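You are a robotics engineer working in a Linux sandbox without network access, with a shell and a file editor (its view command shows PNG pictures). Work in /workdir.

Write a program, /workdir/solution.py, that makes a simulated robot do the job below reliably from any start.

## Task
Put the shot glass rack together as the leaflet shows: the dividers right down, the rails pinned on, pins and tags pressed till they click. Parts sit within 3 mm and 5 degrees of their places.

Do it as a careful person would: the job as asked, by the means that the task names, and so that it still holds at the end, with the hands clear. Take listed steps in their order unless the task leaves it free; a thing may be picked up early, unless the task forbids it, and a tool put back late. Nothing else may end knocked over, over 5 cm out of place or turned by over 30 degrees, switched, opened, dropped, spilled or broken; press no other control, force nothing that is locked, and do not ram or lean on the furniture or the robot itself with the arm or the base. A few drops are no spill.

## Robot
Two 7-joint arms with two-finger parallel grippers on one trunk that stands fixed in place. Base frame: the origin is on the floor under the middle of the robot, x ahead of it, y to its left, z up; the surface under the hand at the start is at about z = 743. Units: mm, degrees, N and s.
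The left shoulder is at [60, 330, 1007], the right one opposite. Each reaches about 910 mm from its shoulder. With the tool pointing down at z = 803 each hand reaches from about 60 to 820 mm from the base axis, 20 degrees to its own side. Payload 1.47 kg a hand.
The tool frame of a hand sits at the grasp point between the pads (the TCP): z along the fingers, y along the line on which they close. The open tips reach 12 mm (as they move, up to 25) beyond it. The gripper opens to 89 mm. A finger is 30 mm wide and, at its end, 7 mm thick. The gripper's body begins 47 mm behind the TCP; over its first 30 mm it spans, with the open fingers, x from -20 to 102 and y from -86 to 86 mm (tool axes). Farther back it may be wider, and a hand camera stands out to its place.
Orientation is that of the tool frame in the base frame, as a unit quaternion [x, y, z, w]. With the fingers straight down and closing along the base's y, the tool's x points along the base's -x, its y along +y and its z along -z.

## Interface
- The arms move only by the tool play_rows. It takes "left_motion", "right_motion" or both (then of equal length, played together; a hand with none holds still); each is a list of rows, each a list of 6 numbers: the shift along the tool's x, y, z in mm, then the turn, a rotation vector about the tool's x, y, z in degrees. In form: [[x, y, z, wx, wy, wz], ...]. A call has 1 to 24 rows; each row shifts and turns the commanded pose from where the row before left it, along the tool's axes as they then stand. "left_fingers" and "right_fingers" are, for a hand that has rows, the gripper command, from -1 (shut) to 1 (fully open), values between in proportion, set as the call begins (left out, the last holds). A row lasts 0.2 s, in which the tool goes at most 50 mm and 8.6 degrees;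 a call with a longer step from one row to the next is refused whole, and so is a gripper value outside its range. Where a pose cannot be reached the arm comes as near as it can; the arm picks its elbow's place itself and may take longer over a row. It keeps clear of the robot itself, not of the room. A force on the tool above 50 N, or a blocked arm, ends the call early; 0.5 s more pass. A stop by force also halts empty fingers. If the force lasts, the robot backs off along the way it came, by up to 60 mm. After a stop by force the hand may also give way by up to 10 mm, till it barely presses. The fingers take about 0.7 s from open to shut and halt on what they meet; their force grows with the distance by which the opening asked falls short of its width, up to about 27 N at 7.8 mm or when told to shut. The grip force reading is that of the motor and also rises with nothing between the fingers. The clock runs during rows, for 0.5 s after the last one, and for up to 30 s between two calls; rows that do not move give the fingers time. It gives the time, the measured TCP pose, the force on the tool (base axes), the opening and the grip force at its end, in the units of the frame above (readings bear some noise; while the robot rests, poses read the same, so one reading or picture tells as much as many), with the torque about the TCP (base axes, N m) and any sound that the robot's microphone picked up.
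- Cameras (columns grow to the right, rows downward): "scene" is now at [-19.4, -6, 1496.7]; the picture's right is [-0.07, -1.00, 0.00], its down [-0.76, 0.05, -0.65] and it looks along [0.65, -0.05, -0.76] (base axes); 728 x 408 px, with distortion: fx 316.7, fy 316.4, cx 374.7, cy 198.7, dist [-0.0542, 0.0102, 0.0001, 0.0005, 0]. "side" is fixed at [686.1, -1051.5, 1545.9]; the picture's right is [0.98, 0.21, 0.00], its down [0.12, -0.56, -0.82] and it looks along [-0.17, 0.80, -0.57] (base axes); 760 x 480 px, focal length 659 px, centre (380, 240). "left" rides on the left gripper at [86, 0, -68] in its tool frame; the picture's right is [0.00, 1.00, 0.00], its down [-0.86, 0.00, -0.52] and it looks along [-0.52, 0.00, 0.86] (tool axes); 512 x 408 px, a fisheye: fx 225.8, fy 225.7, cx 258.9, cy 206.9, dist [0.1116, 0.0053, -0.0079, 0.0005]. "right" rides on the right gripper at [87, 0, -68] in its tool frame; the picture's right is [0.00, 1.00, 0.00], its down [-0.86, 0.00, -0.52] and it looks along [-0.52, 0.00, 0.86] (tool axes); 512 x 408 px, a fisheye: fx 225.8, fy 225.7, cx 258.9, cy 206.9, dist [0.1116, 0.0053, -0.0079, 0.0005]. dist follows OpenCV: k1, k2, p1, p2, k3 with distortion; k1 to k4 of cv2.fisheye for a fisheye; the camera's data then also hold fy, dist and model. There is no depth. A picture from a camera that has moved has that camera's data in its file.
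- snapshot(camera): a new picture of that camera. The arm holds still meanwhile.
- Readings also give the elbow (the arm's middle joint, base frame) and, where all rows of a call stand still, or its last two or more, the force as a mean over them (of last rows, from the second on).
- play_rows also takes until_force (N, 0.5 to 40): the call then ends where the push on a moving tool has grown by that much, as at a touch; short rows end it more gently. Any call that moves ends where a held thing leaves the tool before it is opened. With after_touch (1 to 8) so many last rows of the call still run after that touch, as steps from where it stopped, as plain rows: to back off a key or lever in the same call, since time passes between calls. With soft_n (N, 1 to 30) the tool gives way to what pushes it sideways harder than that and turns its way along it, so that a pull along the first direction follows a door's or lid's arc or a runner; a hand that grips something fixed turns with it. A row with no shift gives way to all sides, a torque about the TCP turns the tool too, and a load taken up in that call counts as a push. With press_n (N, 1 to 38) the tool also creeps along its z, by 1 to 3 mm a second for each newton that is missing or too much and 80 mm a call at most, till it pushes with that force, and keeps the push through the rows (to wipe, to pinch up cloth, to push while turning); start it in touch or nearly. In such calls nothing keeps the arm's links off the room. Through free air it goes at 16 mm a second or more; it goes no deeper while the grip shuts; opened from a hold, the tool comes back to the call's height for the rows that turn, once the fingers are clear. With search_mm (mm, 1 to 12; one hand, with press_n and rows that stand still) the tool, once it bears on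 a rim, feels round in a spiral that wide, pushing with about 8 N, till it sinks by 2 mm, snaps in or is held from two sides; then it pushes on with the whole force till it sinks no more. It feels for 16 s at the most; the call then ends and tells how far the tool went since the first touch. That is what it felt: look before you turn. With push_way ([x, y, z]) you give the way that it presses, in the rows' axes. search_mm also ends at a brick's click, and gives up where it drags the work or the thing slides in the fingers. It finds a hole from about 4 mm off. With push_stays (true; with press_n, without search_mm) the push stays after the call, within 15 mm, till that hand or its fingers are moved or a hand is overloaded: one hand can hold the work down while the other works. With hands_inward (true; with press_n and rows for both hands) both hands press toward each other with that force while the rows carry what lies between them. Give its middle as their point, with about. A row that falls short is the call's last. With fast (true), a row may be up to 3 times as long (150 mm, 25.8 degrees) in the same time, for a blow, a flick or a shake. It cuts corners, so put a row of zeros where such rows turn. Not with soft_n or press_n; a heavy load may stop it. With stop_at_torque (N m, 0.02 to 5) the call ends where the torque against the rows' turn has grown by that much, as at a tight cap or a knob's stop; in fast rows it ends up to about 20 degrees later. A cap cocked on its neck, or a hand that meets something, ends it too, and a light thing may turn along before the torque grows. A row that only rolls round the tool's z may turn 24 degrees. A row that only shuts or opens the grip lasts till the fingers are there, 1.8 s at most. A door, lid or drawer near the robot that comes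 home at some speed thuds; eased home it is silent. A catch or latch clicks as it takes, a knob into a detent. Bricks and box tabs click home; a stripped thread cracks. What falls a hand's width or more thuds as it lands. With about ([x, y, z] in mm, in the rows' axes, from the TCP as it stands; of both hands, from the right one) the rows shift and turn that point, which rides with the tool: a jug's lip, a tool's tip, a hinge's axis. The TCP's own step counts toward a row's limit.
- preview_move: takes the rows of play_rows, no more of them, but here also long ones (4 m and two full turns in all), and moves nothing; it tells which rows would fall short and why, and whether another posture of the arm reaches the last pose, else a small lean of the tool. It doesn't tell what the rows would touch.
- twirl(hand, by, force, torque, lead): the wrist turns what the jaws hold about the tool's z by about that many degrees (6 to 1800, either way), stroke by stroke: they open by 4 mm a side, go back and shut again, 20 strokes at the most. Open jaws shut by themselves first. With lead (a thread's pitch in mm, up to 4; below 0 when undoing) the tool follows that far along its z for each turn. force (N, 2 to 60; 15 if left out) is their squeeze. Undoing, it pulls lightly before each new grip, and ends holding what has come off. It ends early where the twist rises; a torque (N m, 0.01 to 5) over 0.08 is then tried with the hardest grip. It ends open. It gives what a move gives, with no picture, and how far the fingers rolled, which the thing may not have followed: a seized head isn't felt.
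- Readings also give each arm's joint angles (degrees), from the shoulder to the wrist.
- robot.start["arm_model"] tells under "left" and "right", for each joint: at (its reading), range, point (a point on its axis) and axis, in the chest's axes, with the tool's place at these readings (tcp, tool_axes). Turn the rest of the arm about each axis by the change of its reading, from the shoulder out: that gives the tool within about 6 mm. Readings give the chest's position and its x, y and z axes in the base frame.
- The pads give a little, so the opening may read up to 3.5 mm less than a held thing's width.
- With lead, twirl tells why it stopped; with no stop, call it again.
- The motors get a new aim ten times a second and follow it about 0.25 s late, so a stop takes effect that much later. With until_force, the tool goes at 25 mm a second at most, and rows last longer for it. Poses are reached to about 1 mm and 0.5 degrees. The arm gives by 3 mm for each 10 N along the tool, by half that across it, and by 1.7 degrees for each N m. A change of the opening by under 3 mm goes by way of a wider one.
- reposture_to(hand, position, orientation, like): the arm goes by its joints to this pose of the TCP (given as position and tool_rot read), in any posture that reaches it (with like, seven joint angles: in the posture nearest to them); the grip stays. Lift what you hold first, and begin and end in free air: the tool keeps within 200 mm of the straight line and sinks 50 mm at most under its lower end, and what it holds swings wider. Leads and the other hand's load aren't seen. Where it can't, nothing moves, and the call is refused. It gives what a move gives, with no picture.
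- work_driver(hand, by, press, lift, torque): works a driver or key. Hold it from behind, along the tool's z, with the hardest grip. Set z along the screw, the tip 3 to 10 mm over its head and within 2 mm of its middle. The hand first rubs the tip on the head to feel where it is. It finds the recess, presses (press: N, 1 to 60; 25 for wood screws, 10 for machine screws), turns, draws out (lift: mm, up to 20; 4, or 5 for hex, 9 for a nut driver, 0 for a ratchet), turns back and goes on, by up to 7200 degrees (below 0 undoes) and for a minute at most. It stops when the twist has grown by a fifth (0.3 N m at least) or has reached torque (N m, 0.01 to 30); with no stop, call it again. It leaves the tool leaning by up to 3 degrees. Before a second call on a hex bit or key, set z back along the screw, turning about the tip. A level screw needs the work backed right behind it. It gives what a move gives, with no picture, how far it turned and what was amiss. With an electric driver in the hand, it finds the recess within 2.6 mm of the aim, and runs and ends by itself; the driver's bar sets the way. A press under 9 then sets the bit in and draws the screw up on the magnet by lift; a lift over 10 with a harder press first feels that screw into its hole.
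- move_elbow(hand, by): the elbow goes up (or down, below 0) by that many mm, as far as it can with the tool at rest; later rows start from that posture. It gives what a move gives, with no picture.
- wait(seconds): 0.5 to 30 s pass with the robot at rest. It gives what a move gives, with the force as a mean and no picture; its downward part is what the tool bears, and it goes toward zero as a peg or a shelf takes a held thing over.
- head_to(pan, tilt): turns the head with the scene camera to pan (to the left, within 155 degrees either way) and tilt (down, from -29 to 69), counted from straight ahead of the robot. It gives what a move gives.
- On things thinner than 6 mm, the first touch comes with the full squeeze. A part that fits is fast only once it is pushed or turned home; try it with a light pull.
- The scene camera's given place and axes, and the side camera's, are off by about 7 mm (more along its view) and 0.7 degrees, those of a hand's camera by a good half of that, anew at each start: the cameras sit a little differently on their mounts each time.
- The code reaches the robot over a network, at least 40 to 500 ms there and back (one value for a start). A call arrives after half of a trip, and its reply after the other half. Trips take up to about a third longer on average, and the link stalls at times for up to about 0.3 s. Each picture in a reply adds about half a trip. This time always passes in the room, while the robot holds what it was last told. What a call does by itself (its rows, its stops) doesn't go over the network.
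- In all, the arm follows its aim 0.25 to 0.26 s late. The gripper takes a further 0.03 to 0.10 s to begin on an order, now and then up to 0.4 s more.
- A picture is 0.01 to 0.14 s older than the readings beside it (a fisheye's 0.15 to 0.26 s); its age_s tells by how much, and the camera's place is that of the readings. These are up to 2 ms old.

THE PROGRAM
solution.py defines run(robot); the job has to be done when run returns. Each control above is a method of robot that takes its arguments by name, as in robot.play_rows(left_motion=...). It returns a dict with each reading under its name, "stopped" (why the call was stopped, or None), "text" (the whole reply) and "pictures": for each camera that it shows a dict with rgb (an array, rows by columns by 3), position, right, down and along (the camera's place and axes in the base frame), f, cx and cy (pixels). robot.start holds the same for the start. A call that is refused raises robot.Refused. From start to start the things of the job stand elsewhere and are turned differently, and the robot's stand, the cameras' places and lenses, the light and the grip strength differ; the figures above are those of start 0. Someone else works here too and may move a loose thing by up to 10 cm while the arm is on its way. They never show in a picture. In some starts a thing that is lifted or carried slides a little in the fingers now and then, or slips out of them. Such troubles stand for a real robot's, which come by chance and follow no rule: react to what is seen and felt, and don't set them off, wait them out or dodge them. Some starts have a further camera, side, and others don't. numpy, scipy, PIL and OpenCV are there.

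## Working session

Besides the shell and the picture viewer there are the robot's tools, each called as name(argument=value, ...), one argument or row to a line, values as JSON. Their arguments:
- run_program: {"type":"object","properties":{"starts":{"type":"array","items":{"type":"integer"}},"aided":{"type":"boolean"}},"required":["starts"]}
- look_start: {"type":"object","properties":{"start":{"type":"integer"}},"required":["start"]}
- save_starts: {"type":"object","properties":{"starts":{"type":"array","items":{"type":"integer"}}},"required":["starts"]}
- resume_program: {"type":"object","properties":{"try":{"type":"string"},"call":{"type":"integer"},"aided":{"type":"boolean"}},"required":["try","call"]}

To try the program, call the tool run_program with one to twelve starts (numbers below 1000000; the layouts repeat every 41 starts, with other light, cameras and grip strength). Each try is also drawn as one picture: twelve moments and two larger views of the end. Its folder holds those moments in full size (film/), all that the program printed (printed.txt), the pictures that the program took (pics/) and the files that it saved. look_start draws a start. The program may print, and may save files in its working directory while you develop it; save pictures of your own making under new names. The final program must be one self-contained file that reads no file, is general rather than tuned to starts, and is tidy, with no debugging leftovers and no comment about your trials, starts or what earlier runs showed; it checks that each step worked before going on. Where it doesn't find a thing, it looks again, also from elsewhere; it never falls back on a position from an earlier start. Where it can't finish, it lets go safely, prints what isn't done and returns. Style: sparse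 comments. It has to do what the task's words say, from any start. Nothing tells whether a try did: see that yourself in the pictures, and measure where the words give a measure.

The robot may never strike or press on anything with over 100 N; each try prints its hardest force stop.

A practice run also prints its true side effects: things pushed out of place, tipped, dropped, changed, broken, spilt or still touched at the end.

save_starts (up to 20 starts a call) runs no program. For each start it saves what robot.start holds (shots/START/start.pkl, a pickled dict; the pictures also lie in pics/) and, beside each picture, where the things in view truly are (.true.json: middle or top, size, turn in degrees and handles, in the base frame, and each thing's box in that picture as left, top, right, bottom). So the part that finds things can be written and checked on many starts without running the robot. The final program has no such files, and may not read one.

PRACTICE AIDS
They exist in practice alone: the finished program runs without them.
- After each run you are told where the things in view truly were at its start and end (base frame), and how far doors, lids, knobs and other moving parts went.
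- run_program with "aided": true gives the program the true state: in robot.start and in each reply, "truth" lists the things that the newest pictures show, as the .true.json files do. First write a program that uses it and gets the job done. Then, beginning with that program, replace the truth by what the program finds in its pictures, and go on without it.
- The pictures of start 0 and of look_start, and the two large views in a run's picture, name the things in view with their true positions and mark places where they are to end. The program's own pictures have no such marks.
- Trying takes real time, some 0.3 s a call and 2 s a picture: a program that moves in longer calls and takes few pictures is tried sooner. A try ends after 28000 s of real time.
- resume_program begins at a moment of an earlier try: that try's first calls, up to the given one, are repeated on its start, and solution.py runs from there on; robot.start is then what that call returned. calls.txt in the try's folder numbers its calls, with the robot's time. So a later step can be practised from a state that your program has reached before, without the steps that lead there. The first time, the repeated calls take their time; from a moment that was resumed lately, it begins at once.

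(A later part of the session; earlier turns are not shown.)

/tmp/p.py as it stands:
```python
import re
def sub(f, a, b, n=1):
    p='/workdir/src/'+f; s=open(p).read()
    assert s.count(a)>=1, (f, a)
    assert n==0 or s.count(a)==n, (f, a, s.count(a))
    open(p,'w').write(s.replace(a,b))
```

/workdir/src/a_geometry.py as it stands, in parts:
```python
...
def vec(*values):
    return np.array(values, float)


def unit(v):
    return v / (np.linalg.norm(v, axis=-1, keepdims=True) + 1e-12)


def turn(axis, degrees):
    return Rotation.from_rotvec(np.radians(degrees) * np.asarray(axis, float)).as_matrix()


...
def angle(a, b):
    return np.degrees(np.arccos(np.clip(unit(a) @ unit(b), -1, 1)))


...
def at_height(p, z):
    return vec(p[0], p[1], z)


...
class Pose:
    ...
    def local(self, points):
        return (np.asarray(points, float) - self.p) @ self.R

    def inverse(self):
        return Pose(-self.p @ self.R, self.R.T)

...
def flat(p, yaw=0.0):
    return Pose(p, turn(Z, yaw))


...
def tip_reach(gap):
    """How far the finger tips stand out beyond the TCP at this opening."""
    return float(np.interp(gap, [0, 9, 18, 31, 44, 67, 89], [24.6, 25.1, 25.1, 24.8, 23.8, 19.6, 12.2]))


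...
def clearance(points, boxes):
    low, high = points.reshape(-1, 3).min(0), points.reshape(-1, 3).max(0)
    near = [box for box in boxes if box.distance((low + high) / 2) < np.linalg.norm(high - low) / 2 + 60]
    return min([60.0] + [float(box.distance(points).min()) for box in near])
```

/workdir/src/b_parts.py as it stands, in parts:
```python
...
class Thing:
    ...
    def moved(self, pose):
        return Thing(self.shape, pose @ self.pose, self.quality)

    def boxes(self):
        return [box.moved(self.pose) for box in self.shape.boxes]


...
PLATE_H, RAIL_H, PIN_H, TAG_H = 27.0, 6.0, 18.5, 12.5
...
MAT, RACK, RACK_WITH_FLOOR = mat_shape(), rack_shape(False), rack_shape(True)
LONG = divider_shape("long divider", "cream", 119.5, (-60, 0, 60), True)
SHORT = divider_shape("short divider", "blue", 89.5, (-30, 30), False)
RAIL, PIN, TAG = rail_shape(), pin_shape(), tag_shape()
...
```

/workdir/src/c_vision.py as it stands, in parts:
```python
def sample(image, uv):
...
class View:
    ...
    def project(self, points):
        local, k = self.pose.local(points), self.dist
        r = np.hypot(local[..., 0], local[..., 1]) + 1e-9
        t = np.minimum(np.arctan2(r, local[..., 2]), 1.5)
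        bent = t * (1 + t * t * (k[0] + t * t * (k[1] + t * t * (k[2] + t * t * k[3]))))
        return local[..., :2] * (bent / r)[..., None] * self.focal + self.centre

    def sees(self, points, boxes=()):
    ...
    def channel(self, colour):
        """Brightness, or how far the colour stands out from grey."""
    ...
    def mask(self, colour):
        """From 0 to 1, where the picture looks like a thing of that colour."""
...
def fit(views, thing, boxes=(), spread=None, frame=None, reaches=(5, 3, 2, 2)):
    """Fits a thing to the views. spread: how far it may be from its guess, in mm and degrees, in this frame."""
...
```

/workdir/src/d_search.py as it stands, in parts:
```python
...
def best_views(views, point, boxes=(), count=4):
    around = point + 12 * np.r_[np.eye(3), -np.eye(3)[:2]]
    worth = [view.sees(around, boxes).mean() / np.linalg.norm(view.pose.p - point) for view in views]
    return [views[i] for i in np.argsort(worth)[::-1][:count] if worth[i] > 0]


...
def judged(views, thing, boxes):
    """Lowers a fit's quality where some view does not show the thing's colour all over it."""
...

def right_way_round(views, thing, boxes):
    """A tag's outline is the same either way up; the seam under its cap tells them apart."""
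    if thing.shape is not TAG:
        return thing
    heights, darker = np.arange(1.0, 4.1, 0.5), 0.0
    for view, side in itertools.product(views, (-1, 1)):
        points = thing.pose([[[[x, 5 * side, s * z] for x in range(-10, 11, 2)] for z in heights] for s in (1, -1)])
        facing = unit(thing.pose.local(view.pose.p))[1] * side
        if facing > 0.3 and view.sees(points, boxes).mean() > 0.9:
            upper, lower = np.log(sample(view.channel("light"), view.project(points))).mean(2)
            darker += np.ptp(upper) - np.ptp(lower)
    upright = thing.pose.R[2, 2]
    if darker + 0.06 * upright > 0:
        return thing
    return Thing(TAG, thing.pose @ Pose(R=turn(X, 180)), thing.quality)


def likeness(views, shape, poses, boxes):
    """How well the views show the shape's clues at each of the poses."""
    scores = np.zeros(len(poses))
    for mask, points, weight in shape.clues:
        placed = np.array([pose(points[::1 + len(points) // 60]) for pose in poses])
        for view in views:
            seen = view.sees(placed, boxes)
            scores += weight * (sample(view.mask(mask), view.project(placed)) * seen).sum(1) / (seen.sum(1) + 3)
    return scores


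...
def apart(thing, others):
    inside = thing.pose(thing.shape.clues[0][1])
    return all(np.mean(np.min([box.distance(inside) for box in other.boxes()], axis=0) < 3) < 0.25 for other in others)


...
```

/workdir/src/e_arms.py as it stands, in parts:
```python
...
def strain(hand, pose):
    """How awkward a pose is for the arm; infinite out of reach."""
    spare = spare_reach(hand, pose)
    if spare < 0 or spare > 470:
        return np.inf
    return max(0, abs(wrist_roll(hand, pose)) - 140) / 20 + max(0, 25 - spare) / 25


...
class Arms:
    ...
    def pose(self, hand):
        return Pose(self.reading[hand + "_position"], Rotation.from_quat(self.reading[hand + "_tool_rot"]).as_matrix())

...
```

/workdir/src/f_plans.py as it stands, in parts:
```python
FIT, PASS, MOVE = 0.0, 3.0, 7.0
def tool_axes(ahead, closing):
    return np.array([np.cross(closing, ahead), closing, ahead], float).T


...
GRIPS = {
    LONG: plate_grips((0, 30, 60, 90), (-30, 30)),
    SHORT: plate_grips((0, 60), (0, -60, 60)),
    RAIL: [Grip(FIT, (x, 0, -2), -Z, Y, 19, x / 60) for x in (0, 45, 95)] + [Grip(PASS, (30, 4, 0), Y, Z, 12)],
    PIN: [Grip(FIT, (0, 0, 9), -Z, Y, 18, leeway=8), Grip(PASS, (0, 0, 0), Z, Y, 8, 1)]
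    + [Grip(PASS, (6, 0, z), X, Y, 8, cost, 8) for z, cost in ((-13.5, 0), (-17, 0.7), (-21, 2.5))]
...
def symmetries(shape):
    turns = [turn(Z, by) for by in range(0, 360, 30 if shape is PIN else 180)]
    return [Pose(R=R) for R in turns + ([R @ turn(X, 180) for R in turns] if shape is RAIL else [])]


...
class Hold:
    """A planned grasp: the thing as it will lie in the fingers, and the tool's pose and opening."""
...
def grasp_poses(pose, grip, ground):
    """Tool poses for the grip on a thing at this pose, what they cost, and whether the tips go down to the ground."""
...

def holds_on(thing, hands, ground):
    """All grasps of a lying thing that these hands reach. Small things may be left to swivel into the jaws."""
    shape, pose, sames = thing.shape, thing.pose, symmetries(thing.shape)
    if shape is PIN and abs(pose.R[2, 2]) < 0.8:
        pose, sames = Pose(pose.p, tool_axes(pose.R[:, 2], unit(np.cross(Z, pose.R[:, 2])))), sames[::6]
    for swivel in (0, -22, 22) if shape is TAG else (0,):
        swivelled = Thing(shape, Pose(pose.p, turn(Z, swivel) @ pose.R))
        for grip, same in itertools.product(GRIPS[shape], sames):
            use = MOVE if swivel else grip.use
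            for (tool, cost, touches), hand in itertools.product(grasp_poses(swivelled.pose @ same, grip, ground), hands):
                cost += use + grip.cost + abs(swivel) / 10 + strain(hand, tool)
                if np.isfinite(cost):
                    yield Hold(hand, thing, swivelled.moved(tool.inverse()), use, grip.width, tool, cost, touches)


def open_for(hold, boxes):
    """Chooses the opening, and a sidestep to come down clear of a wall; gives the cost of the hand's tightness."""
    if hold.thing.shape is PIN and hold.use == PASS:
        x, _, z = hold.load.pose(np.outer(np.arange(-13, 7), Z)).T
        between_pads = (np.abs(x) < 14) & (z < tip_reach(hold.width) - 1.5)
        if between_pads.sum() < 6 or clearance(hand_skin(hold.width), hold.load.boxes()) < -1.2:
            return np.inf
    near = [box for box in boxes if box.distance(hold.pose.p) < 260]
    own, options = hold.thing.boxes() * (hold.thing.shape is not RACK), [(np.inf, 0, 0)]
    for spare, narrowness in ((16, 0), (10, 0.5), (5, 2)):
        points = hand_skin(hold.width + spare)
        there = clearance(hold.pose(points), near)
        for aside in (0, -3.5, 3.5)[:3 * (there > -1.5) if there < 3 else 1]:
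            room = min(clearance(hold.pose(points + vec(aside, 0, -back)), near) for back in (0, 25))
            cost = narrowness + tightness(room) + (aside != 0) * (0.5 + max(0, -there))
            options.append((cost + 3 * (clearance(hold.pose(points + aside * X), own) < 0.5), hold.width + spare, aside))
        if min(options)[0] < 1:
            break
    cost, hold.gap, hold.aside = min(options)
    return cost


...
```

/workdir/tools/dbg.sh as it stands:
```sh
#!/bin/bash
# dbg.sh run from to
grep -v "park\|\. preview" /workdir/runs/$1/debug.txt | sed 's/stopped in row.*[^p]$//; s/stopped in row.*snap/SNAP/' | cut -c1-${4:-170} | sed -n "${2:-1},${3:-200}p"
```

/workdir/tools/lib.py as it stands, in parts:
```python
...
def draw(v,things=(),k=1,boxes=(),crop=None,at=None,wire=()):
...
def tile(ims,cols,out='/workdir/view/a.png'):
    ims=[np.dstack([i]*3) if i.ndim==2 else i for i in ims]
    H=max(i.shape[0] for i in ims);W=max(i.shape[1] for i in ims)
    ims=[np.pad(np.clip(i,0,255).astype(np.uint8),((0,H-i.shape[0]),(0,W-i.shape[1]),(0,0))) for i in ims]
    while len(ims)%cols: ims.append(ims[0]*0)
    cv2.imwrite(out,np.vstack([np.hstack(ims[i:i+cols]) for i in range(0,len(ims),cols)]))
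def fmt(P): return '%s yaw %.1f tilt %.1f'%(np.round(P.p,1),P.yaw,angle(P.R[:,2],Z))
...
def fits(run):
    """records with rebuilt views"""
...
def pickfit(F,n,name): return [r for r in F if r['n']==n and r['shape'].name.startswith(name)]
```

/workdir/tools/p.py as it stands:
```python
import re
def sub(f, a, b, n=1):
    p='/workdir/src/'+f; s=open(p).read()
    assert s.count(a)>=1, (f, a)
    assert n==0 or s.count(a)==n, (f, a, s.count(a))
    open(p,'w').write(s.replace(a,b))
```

View /workdir/view/a.png

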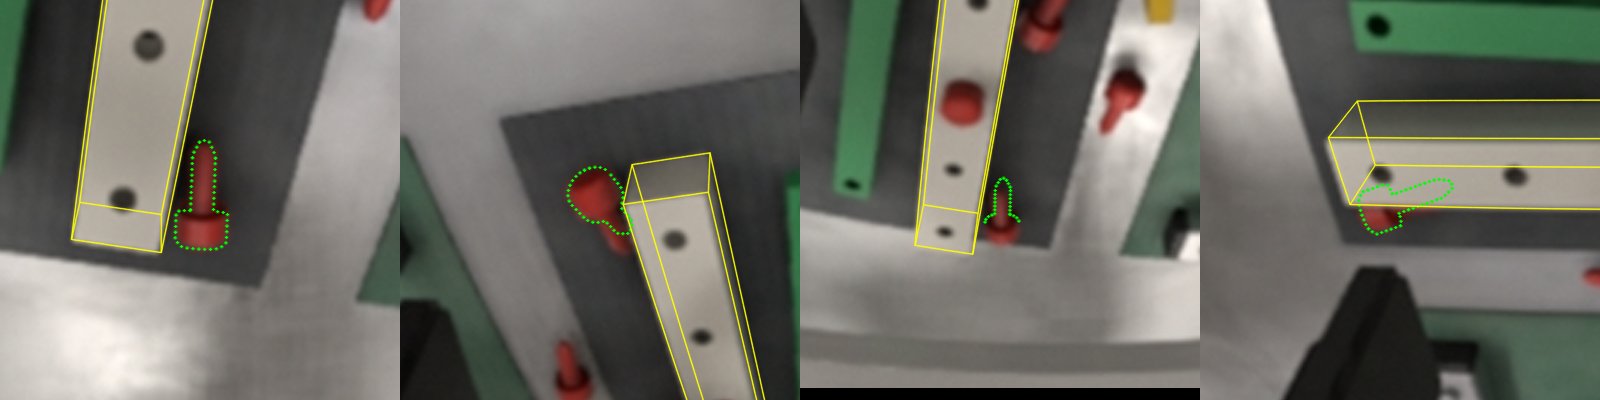

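```bash
cd /workdir && cat /tmp/v.py; python3 - <<'E'
exec(open('tools/lib.py').read())
ims=[]
for run in ['011_start5','011_start8','011_start22','012_start7','012_start37']:
    F=fits(run)
    rs=[r for r in F if r['kind']=='search' and r['shape'] is TAG][:1]
    for r in rs:
        for t in r['result']:
            if t.pose.R[2,2]>0.9 and run!='012_start37': continue
            print(run,r['n'],fmt(t.pose),t.quality)
            for v in (best_views(r['views'],t.pose.p,r['boxes'])+[None]*4)[:4]:
                if v is None: ims.append(np.zeros((240,240,3))); continue
                im=draw(v,[],5,crop=120,at=t.pose.p).copy()
                c=v.project(t.pose.p); q=(v.project(t.pose((0,0,19)))-c)*5+120
                cv2.circle(im,tuple(q.astype(int)),4,(255,0,255),-1)
                ims.append(im)
tile(ims,8)
E
```

```text
exec(open('/workdir/tools/lib.py').read())
def cues(view,thing,boxes):
    eye=unit(thing.pose.local(view.pose.p)); out={}
    def light(points):
        points=thing.pose(points)
        if view.sees(points,boxes).mean()<.9: return None
        return np.log(sample(view.channel('light'),view.project(points)))
    side=np.sign(eye[1])
    if abs(eye[1])>.3:
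        L=light([[[[x,5*side,s*z] for x in range(-10,11,2)] for z in np.arange(1,4.1,.5)] for s in (1,-1)])
        if L is not None: u,l=L.mean(2); out['seam']=np.ptp(u)-np.ptp(l)
    if abs(eye[2])>.35:
        L=light([[[x,y,TAG_H*np.sign(eye[2])] for x in range(-10,11,2)] for y in np.arange(-3,3.1,.75)])
        if L is not None: out['cap' if eye[2]>0 else 'legs']=np.ptp(L.mean(1))
    if abs(eye[0])>.35:
        L=light([[[[15*np.sign(eye[0]),y,s*z] for z in np.arange(5,10.1,1)] for y in np.arange(-3,3.1,.75)] for s in (1,-1)])
        if L is not None: u,l=L.mean(2); out['end']=np.ptp(l)-np.ptp(u)
    return out
res=collections.defaultdict(list); ims=[]
for run in sorted(glob.glob('/workdir/runs/01[12]*')):
    run=run.split('/')[-1]; seen=0
    for r in fits(run):
        if r['shape'] is not TAG: continue
        if r['kind']=='search':
            seen+=1
            if seen>2: continue
        for th in r['result']:
            T=[t for v in r['views'] for t in v.truth or [] if t['name']=='rack tag' and np.linalg.norm(th.pose.p-t['centre'])<4]
            if not T or th.quality<.6: continue
            t=T[0]; 
            if abs(angle(th.pose.R[:,2],Z)-t['tilt'])>90: th=Thing(TAG,th.pose@Pose(R=turn(X,180))); print(run,r['n'],'flipped')
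            V=best_views(r['views'],th.pose.p,r['boxes'])
            C=[cues(v,th,r['boxes']) for v in V]
            kind=('lie' if t['tilt']>60 else 'up')+('S' if r['kind']=='search' else 'R' if len(V)==1 else 'H')
            for c in C:
                for k,x in c.items(): res[kind,k].append(x)
            if kind=='lieS': print(run,r['n'],[{k:round(float(x),2) for k,x in c.items()} for c in C])
np.set_printoptions(precision=2)
for k in sorted(res): print(k,len(res[k]),np.percentile(res[k],[0,5,25,50,75,95,100]))
011_start5 53 [ 840.9 -238.4  745.8] yaw 121.7 tilt 94.1 0.9353551139703747
011_start5 53 [ 839.1 -329.2  745.5] yaw 76.5 tilt 91.0 0.9184179348325047
011_start8 91 [ 737.9 -344.3  745.6] yaw 15.1 tilt 88.2 0.8200197855816288
011_start22 54 [ 793.1 -207.1  746.6] yaw 160.4 tilt 89.9 0.9246170486029167
012_start7 54 [ 767.  -251.3  746.1] yaw 171.6 tilt 88.8 0.8691253700574458
012_start37 53 [ 694.4 -338.   755.7] yaw 132.7 tilt 1.4 0.9347985622692884
012_start37 53 [ 732.3 -294.3  752.6] yaw 88.1 tilt 178.8 0.9147816780937926
```

View /workdir/view/a.png

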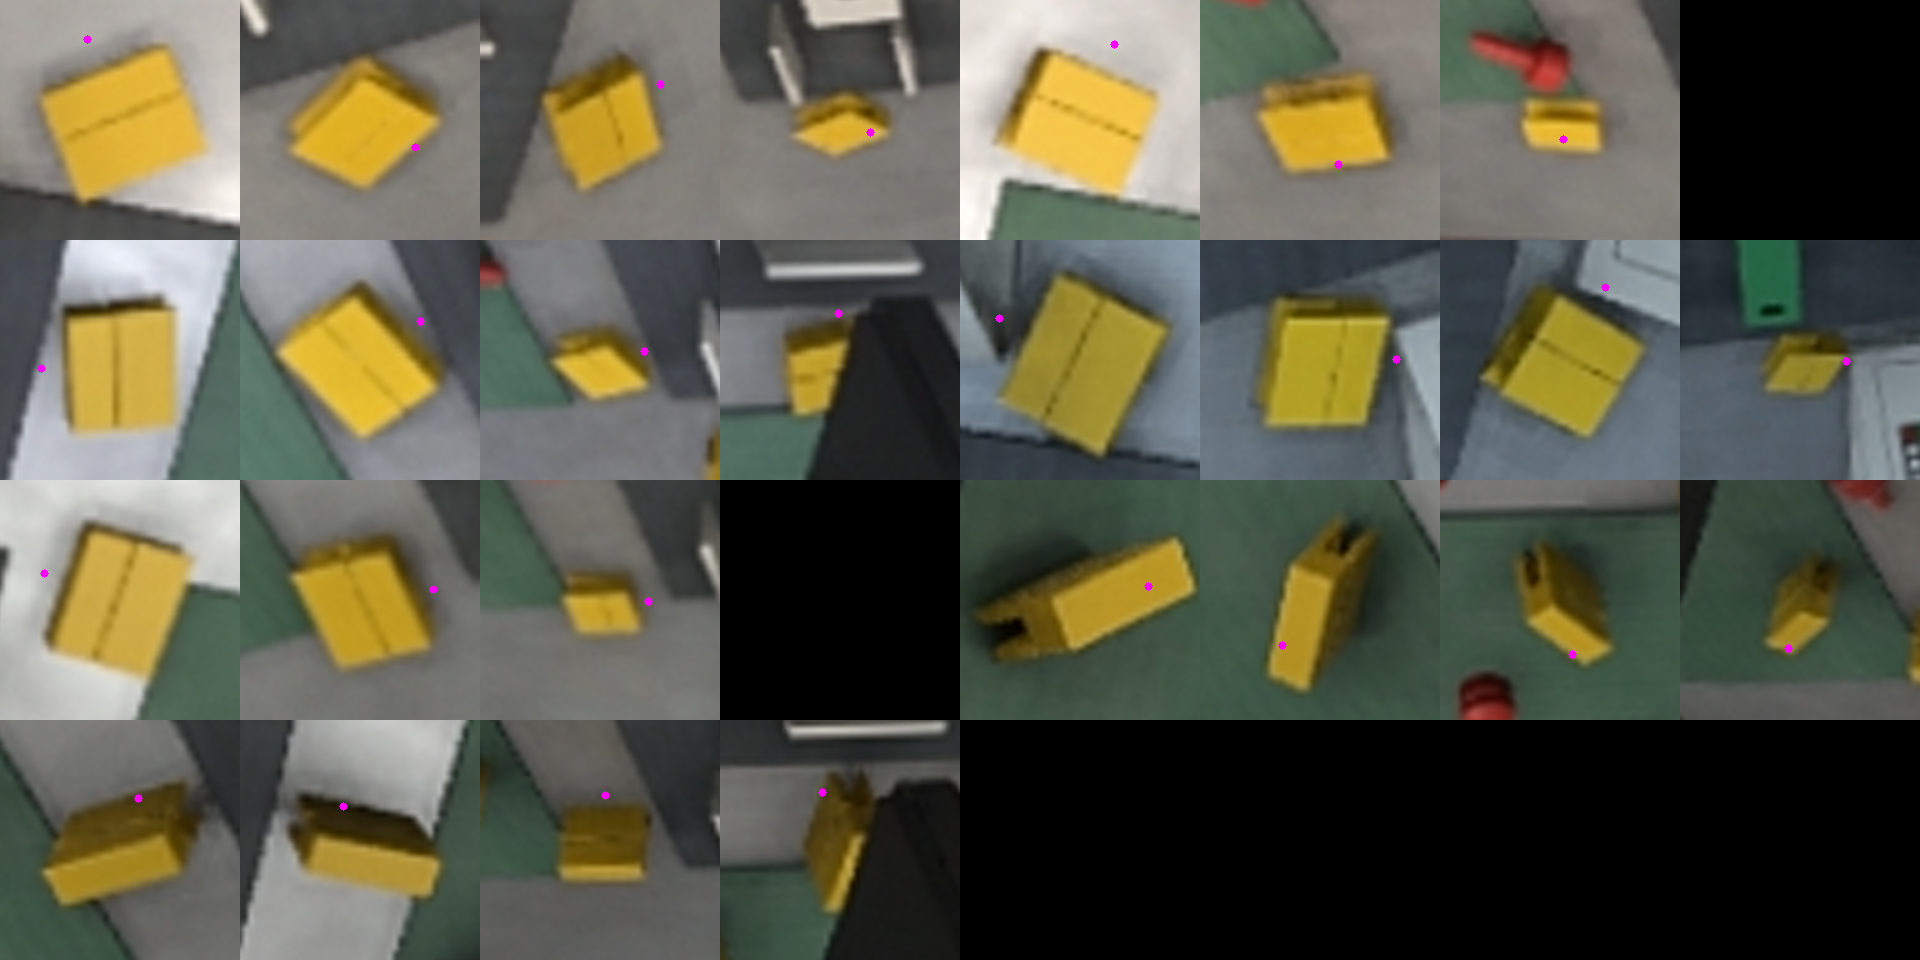

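```bash
cd /workdir && cp -r src /tmp/src_012 && python3 - <<'E'
exec(open('/workdir/tools/p.py').read())
s=open('src/d_search.py').read()
a=s.index('def right_way_round'); b=s.index('def likeness')
s=s[:a]+'''def right_way_round(views, thing, boxes):
    """A tag's outline is the same either way up; the seam or the slit on its upper face tells them apart."""
    if thing.shape is not TAG:
        return thing
    axis = np.argmax(np.abs(thing.pose.R[2]))
    side, across, along = np.sign(thing.pose.R[2, axis]), np.linspace(-1, 1, 9), np.linspace(-1, 1, 11)
    facing = [view for view in views if side * unit(thing.pose.local(view.pose.p))[axis] > 0.35]

    def stripe(middle, crosswise, lengthwise):
        points = thing.pose(middle + np.outer(across, crosswise)[:, None] + np.outer(along, lengthwise))
        contrasts = [np.ptp(np.log(sample(view.channel("light"), view.project(points))).mean(1))
                     for view in facing if view.sees(points, boxes).mean() > 0.9]
        return np.median(contrasts or [0])

    if axis == 0:
        right = stripe(vec(15 * side, 0, -7.5), 3 * Y, 2.5 * Z) > stripe(vec(15 * side, 0, 7.5), 3 * Y, 2.5 * Z)
    elif axis == 1:
        right = stripe(vec(0, 5 * side, 2.5), 1.7 * Z, 10 * X) > stripe(vec(0, 5 * side, -2.5), 1.7 * Z, 10 * X)
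    else:
        right = (stripe(side * TAG_H * Z, 2.5 * Y, 10 * X) < 0.3) == (side > 0)
    return thing if right else Thing(TAG, thing.pose @ Pose(R=turn(X, 180)), thing.quality)


'''+s[b:]
open('src/d_search.py','w').write(s)

sub('f_plans.py','for x in (0, 45, 95)]','for x in (0, 25, 50, 75, 100)]')
sub('f_plans.py','''def holds_on(thing, hands, ground):
    """All grasps of a lying thing that these hands reach. Small things may be left to swivel into the jaws."""
    shape, pose, sames = thing.shape, thing.pose, symmetries(thing.shape)
    if shape is PIN and abs(pose.R[2, 2]) < 0.8:
        pose, sames = Pose(pose.p, tool_axes(pose.R[:, 2], unit(np.cross(Z, pose.R[:, 2])))), sames[::6]
    for swivel in (0, -22, 22) if shape is TAG else (0,):
        swivelled = Thing(shape, Pose(pose.p, turn(Z, swivel) @ pose.R))
        for grip, same in itertools.product(GRIPS[shape], sames):
            use = MOVE if swivel else grip.use
            for (tool, cost, touches), hand in itertools.product(grasp_poses(swivelled.pose @ same, grip, ground), hands):
                cost += use + grip.cost + abs(swivel) / 10 + strain(hand, tool)
                if np.isfinite(cost):
                    yield Hold(hand, thing, swivelled.moved(tool.inverse()), use, grip.width, tool, cost, touches)
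''','''def swivels(shape, pose):
    """How a thing may come to lie as the jaws shut on it: pose, cost, and the best use that it leaves."""
    yield pose, 0, FIT
    if shape is TAG:
        yield from ((Pose(pose.p, turn(Z, by) @ pose.R), 2.2, MOVE) for by in (-22, 22))
    if shape in (LONG, SHORT) and 12 < angle(pose.R[:, 2], Z) < 42:
        yield flat(at_height(pose(20 * Z), pose(-PLATE_H * Z)[2] + PLATE_H), pose.yaw), 1, FIT


def holds_on(thing, hands, ground):
    """All grasps of a lying thing that these hands reach."""
    shape, lying, sames = thing.shape, thing.pose, symmetries(thing.shape)
    if shape is PIN and abs(lying.R[2, 2]) < 0.8:
        lying, sames = Pose(lying.p, tool_axes(lying.R[:, 2], unit(np.cross(Z, lying.R[:, 2])))), sames[::6]
    for (pose, extra, best_use), grip, same in itertools.product(swivels(shape, lying), GRIPS[shape], sames):
        use = max(best_use, grip.use)
        for (tool, cost, touches), hand in itertools.product(grasp_poses(pose @ same, grip, ground), hands):
            cost += use + grip.cost + extra + strain(hand, tool)
            if np.isfinite(cost):
                yield Hold(hand, thing, Thing(shape, tool.inverse() @ pose), use, grip.width, tool, cost, touches)


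@functools.cache
def jaw_path(width):
    """Points that the pads pass through on their last 5 mm to a thing of this width."""
    sides = [s * (width / 2 + d) for s in (-1, 1) for d in np.arange(-0.5, 5.1, 1.1)]
    return vec(*itertools.product(np.linspace(-15, 15, 13), sides, tip_reach(width) - np.arange(0, 21, 4)))
''')
sub('f_plans.py','''    own, options = hold.thing.boxes() * (hold.thing.shape is not RACK), [(np.inf, 0, 0)]
''','''    shutting = clearance(hold.pose(jaw_path(hold.width)), near)
    if shutting < -1:
        return np.inf
    own, options = hold.thing.boxes() * (hold.thing.shape is not RACK), [(np.inf, 0, 0)]
''')
sub('f_plans.py','''    cost, hold.gap, hold.aside = min(options)
    return cost
''','''    cost, hold.gap, hold.aside = min(options)
    return cost + 2 * max(0, 1 - shutting)
''')
E
cat > /tmp/v2.py <<'E'
exec(open('/workdir/tools/lib.py').read())
n=0
for run in sorted(glob.glob('/workdir/runs/01[12]*')):
    run=run.split('/')[-1]; seen=0
    for r in fits(run):
        if r['shape'] is not TAG or r['kind']!='search': continue
        for th in r['result']:
            if th.quality<.6: continue
            V=best_views(r['views'],th.pose.p,r['boxes'])
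            a=right_way_round(V,th,r['boxes']); b=right_way_round(V,Thing(TAG,th.pose@Pose(R=turn(X,180))),r['boxes']); n+=1
            if a is not th or a.pose.R[:,2]@b.pose.R[:,2]<0 or th.pose.R[2,2]<.9: print(run,r['n'],fmt(th.pose),'same' if a is th else 'FLIP',a.pose.R[:,2]@b.pose.R[:,2]>0)
print(n)
E
python3 /tmp/v2.py
```

```text
011_start0 732 [585.5  51.7 756.1] yaw 92.5 tilt 178.6 FLIP True
011_start22 54 [ 793.1 -207.1  746.6] yaw 160.4 tilt 89.9 same True
011_start22 420 [562.8  -8.5 748.7] yaw 70.4 tilt 93.2 same True
011_start3 398 [ 713.5 -286.7  756.5] yaw 19.0 tilt 90.5 same True
011_start3 423 [556.2  -6.3 748.8] yaw 97.3 tilt 91.2 same True
011_start5 53 [ 840.9 -238.4  745.8] yaw 121.7 tilt 94.1 same True
011_start5 53 [ 839.1 -329.2  745.5] yaw 76.5 tilt 91.0 same True
011_start5 502 [638.6  43.2 748.2] yaw 76.5 tilt 91.9 same True
011_start5 580 [638.8  70.  747.8] yaw 122.6 tilt 94.5 same True
011_start8 91 [ 737.9 -344.3  745.6] yaw 15.1 tilt 88.2 same True
011_start8 501 [590.  -11.4 748.7] yaw 14.2 tilt 88.3 same True
012_start37 53 [ 732.3 -294.3  752.6] yaw 88.1 tilt 178.8 FLIP True
012_start37 595 [562.2  99.3 756.9] yaw 150.5 tilt 1.6 FLIP True
012_start37 636 [560.4  99.8 756.5] yaw 150.7 tilt 1.6 FLIP True
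012_start37 677 [560.3  99.8 756.2] yaw 151.2 tilt 1.2 FLIP True
012_start37 719 [561.2 100.5 756.5] yaw 151.1 tilt 1.7 FLIP True
012_start37 762 [560.5  99.9 756.7] yaw 151.2 tilt 1.6 FLIP True
012_start37 804 [559.9 100.4 756.7] yaw 151.3 tilt 1.1 FLIP True
012_start7 54 [ 767.  -251.3  746.1] yaw 171.6 tilt 88.8 same True
012_start7 577 [ 766.7 -250.5  746.2] yaw -5.3 tilt 89.7 same True
012_start7 598 [ 766.9 -250.4  746.3] yaw -5.1 tilt 90.3 same True
012_start7 619 [ 766.9 -250.8  746.1] yaw -5.0 tilt 88.3 same True
012_start7 640 [ 766.9 -250.6  746.1] yaw -4.6 tilt 89.4 same True
012_start7 660 [ 766.8 -250.6  746.1] yaw -5.2 tilt 89.4 same True
012_start7 681 [ 766.9 -250.5  746.2] yaw -5.0 tilt 90.7 same True
012_start7 701 [ 766.9 -250.8  745.9] yaw -5.3 tilt 90.1 same True
012_start7 721 [ 766.7 -250.8  745.9] yaw -4.3 tilt 89.8 same True
012_start7 740 [ 766.8 -250.6  746.1] yaw -5.3 tilt 90.2 same True
012_start7 760 [ 766.9 -251.   746.1] yaw -5.5 tilt 89.3 same True
012_start7 780 [ 767.  -250.8  746.1] yaw -5.3 tilt 89.8 same True
012_start7 802 [ 766.7 -250.8  745.9] yaw -4.6 tilt 90.1 same True
76
```

```bash
cd /workdir && tools/dbg.sh 012_start15 1 2000 175 | grep -B14 -A3 "not where it was seen" | head -40; tools/dbg.sh 012_start25 1 2000 175 | grep -B12 -A8 "did not go in" | head -30
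```

```text
[#139 p35 296s]     recheck long divider q0.70 [673.1 179.6 769.8] yaw 0.3 tilt 4.2 | err [ 4. -1. -0.] y0 t0 moved [ 3.6 -0.9 -0.5 -2.  -2.5  0.2] 1s
[#149 p38 313s]   search long divider 1 5s
[#149 p38 313s]       long divider q0.61 [669.4 180.7 770.4] yaw 0.0 tilt 0.5 | err [ 0. -0.  0.] y0 t0
[#149 p38 313s]  picked False gap 89.0
[#149 p38 313s]  choose long divider [669.4 180.7 770.4] left FIT w 3 gap 19 aside 0 lean 0 yaw -180 cost 5.8
[#152 p39 324s]     recheck long divider q0.54 [669.2 181.4 771.5] yaw -0.0 tilt 2.2 | err [0. 0. 1.] y0 t0 moved [-0.1  0.7  1.1  1.3 -1.9 -0. ] 3s
[#163 p42 344s]   search long divider 1 5s
[#163 p42 344s]       long divider q0.61 [669.4 180.9 769.9] yaw 0.1 tilt 0.7 | err [ 0. -0. -0.] y0 t0
[#163 p42 344s]  picked False gap 89.1
[#163 p42 344s]  choose long divider [669.4 180.9 769.9] left FIT w 3 gap 19 aside 0 lean 1 yaw -180 cost 5.8
[#166 p43 354s]     recheck long divider q0.76 [677.3 179.9 769.3] yaw 0.1 tilt 2.3 | err [ 8. -1. -1.] y0 t0 moved [ 7.9 -1.  -0.6 -1.7 -0.2  0. ] 1s
[#176 p46 372s]   search long divider 1 5s
[#176 p46 372s]       long divider q0.64 [668.8 180.7 770.2] yaw -180.0 tilt 0.7 | err [-0. -0.  0.] y0 t0
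[#176 p46 372s]  picked False gap 88.8
[#176 p46 372s] PRINT Trying again: the long divider is not where it was seen.
[#176 p46 372s] FILL 1 long divider
[#176 p46 372s]  choose long divider [668.8 180.7 770.2] left FIT w 3 gap 19 aside 0 lean 15 yaw -180 cost 5.9
[#179 p47 383s]     recheck long divider q0.62 [665.8 181.4 770.1] yaw 179.9 tilt 1.1 | err [-3.  0.  0.] y0 t0 moved [-3.   0.7 -0.1  1.6 -0.2 -0.1] 5s
[#112 p23 200s]  picked True gap 2.9
[#119 p25 213s]   watch {'left': (array([490.,   0., 881.]), 90), 'right': (array([388., -38., 922.]), 20)}
[#119 p25 213s]     locate_rack rack q0.78 [461.1  -0.2 740.1] yaw 89.6 tilt 0.0 | err [0. 1. 0.] y90 t0 moved [ 1.   0.6  0.1 -0.   0.  -0.3] 0s
[#119 p25 213s]     measure_load long divider q0.77 [490.2   9.1 843.1] yaw -90.1 tilt 0.7 | err [ 0.  9. -1.] y-90 t0 moved [-9.7  0.2  4.9  0.7  0.2  0.4] 6s
[#127 p27 221s]   watch {'left': (array([492., -10., 881.]), 90), 'right': (array([388., -38., 922.]), 20)}
[#127 p27 221s]     locate_rack rack q0.79 [461.3  -0.2 740.1] yaw 89.6 tilt 0.1 | err [0. 1. 0.] y90 t0 moved [ 0.  -0.2  0.1 -0.  -0.   0. ] 0s
[#127 p27 221s]     measure_load long divider q0.77 [491.2  -1.  843.4] yaw -90.5 tilt 0.0 | err [ 0.  9. -1.] y-90 t1 moved [-0.   0.   0.2 -0.2 -0.1  0. ] 5s
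[#133 p27 238s]     feel left True rest [-0.5 -0.  -3.6] F [0.2, 1.1, 2.8]
   . #134 left [491.9, -9.3, 836.7] F [1.0, 0.7, 2.0] gap 2.9 
[#134 p27 240s]     feel left False rest [ -0.3  -0.3 -20.7] F [1.0, 0.7, 2.0]
   . #135 left [492.1, -9.6, 836.8] F [-1.2, 0.8, 2.0] gap 2.9 
[#135 p27 242s]     feel left False rest [ -0.5  -0.  -32.8] F [-1.2, 0.8, 2.0]
[#136 p27 245s] PRINT Trying again: the long divider did not go in.
[#136 p27 245s] FILL 0 long divider
[#146 p29 247s]   watch {'left': (array([492.,  -9., 890.]), 90), 'right': (array([388., -38., 922.]), 20)}
[#146 p29 247s]     locate_rack rack q0.78 [461.1  -0.1 740.1] yaw 89.6 tilt 0.0 | err [0. 1. 0.] y90 t0 moved [ 0.   0.2  0.1 -0.  -0.   0. ] 0s
[#146 p29 247s]     measure_load long divider q0.72 [490.8 -13.  853.2] yaw -90.2 tilt 14.3 | err [-0.  0.  0.] y-90 t14 moved [ 7.9  0.6 -3.1  0.1 14.2 -0.3] 4s
[#154 p31 256s]   watch {'left': (array([491.,  -6., 880.]), 90), 'right': (array([388., -38., 922.]), 20)}
[#154 p31 256s]     locate_rack rack q0.79 [460.9   0.2 740.1] yaw 89.6 tilt 0.0 | err [-0.  1.  0.] y90 t0 moved [ 0.3  0.2  0.1  0.   0.  -0. ] 0s
[#154 p31 256s]     measure_load long divider q0.77 [490.5  -0.7 843.5] yaw -90.3 tilt 0.1 | err [-1.  0. -1.] y-90 t1 moved [-0.5 -0.3  0.2 -0.1  0.2  0.2] 4s
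[#160 p31 271s]     feel left True rest [ 0.2 -0.2  0. ] F [-0.2, -0.4, -1.3]
```

```bash
cd /workdir && python3 - <<'E'
exec(open('tools/lib.py').read())
F=fits('012_start15')
r=pickfit(F,149,'long')[0]
t=r['result'][0]
ims=[]
V=r['views']+pickfit(F,166,'long')[0]['views']
for v in V:
    ims.append(draw(v,[t],1,boxes=r['boxes']))
    f=fit([v],t,r['boxes'],spread=(.01,)*6)
    print(f.quality, judged([v],Thing(LONG,t.pose,1),r['boxes']).quality, v.camera.cast)
for v in V: ims.append(v.mask('cream')*255)
tile(ims,4)
E
```

```text
0.6806184525753433 0.9683554172515869 [1. 1. 1.]
0.6507280369117189 0.9746389389038086 [1. 1. 1.]
0.525543670921503 0.3790307939052582 [1. 1. 1.]
0.515751453603283 0.8647613525390625 [1. 1. 1.]
```

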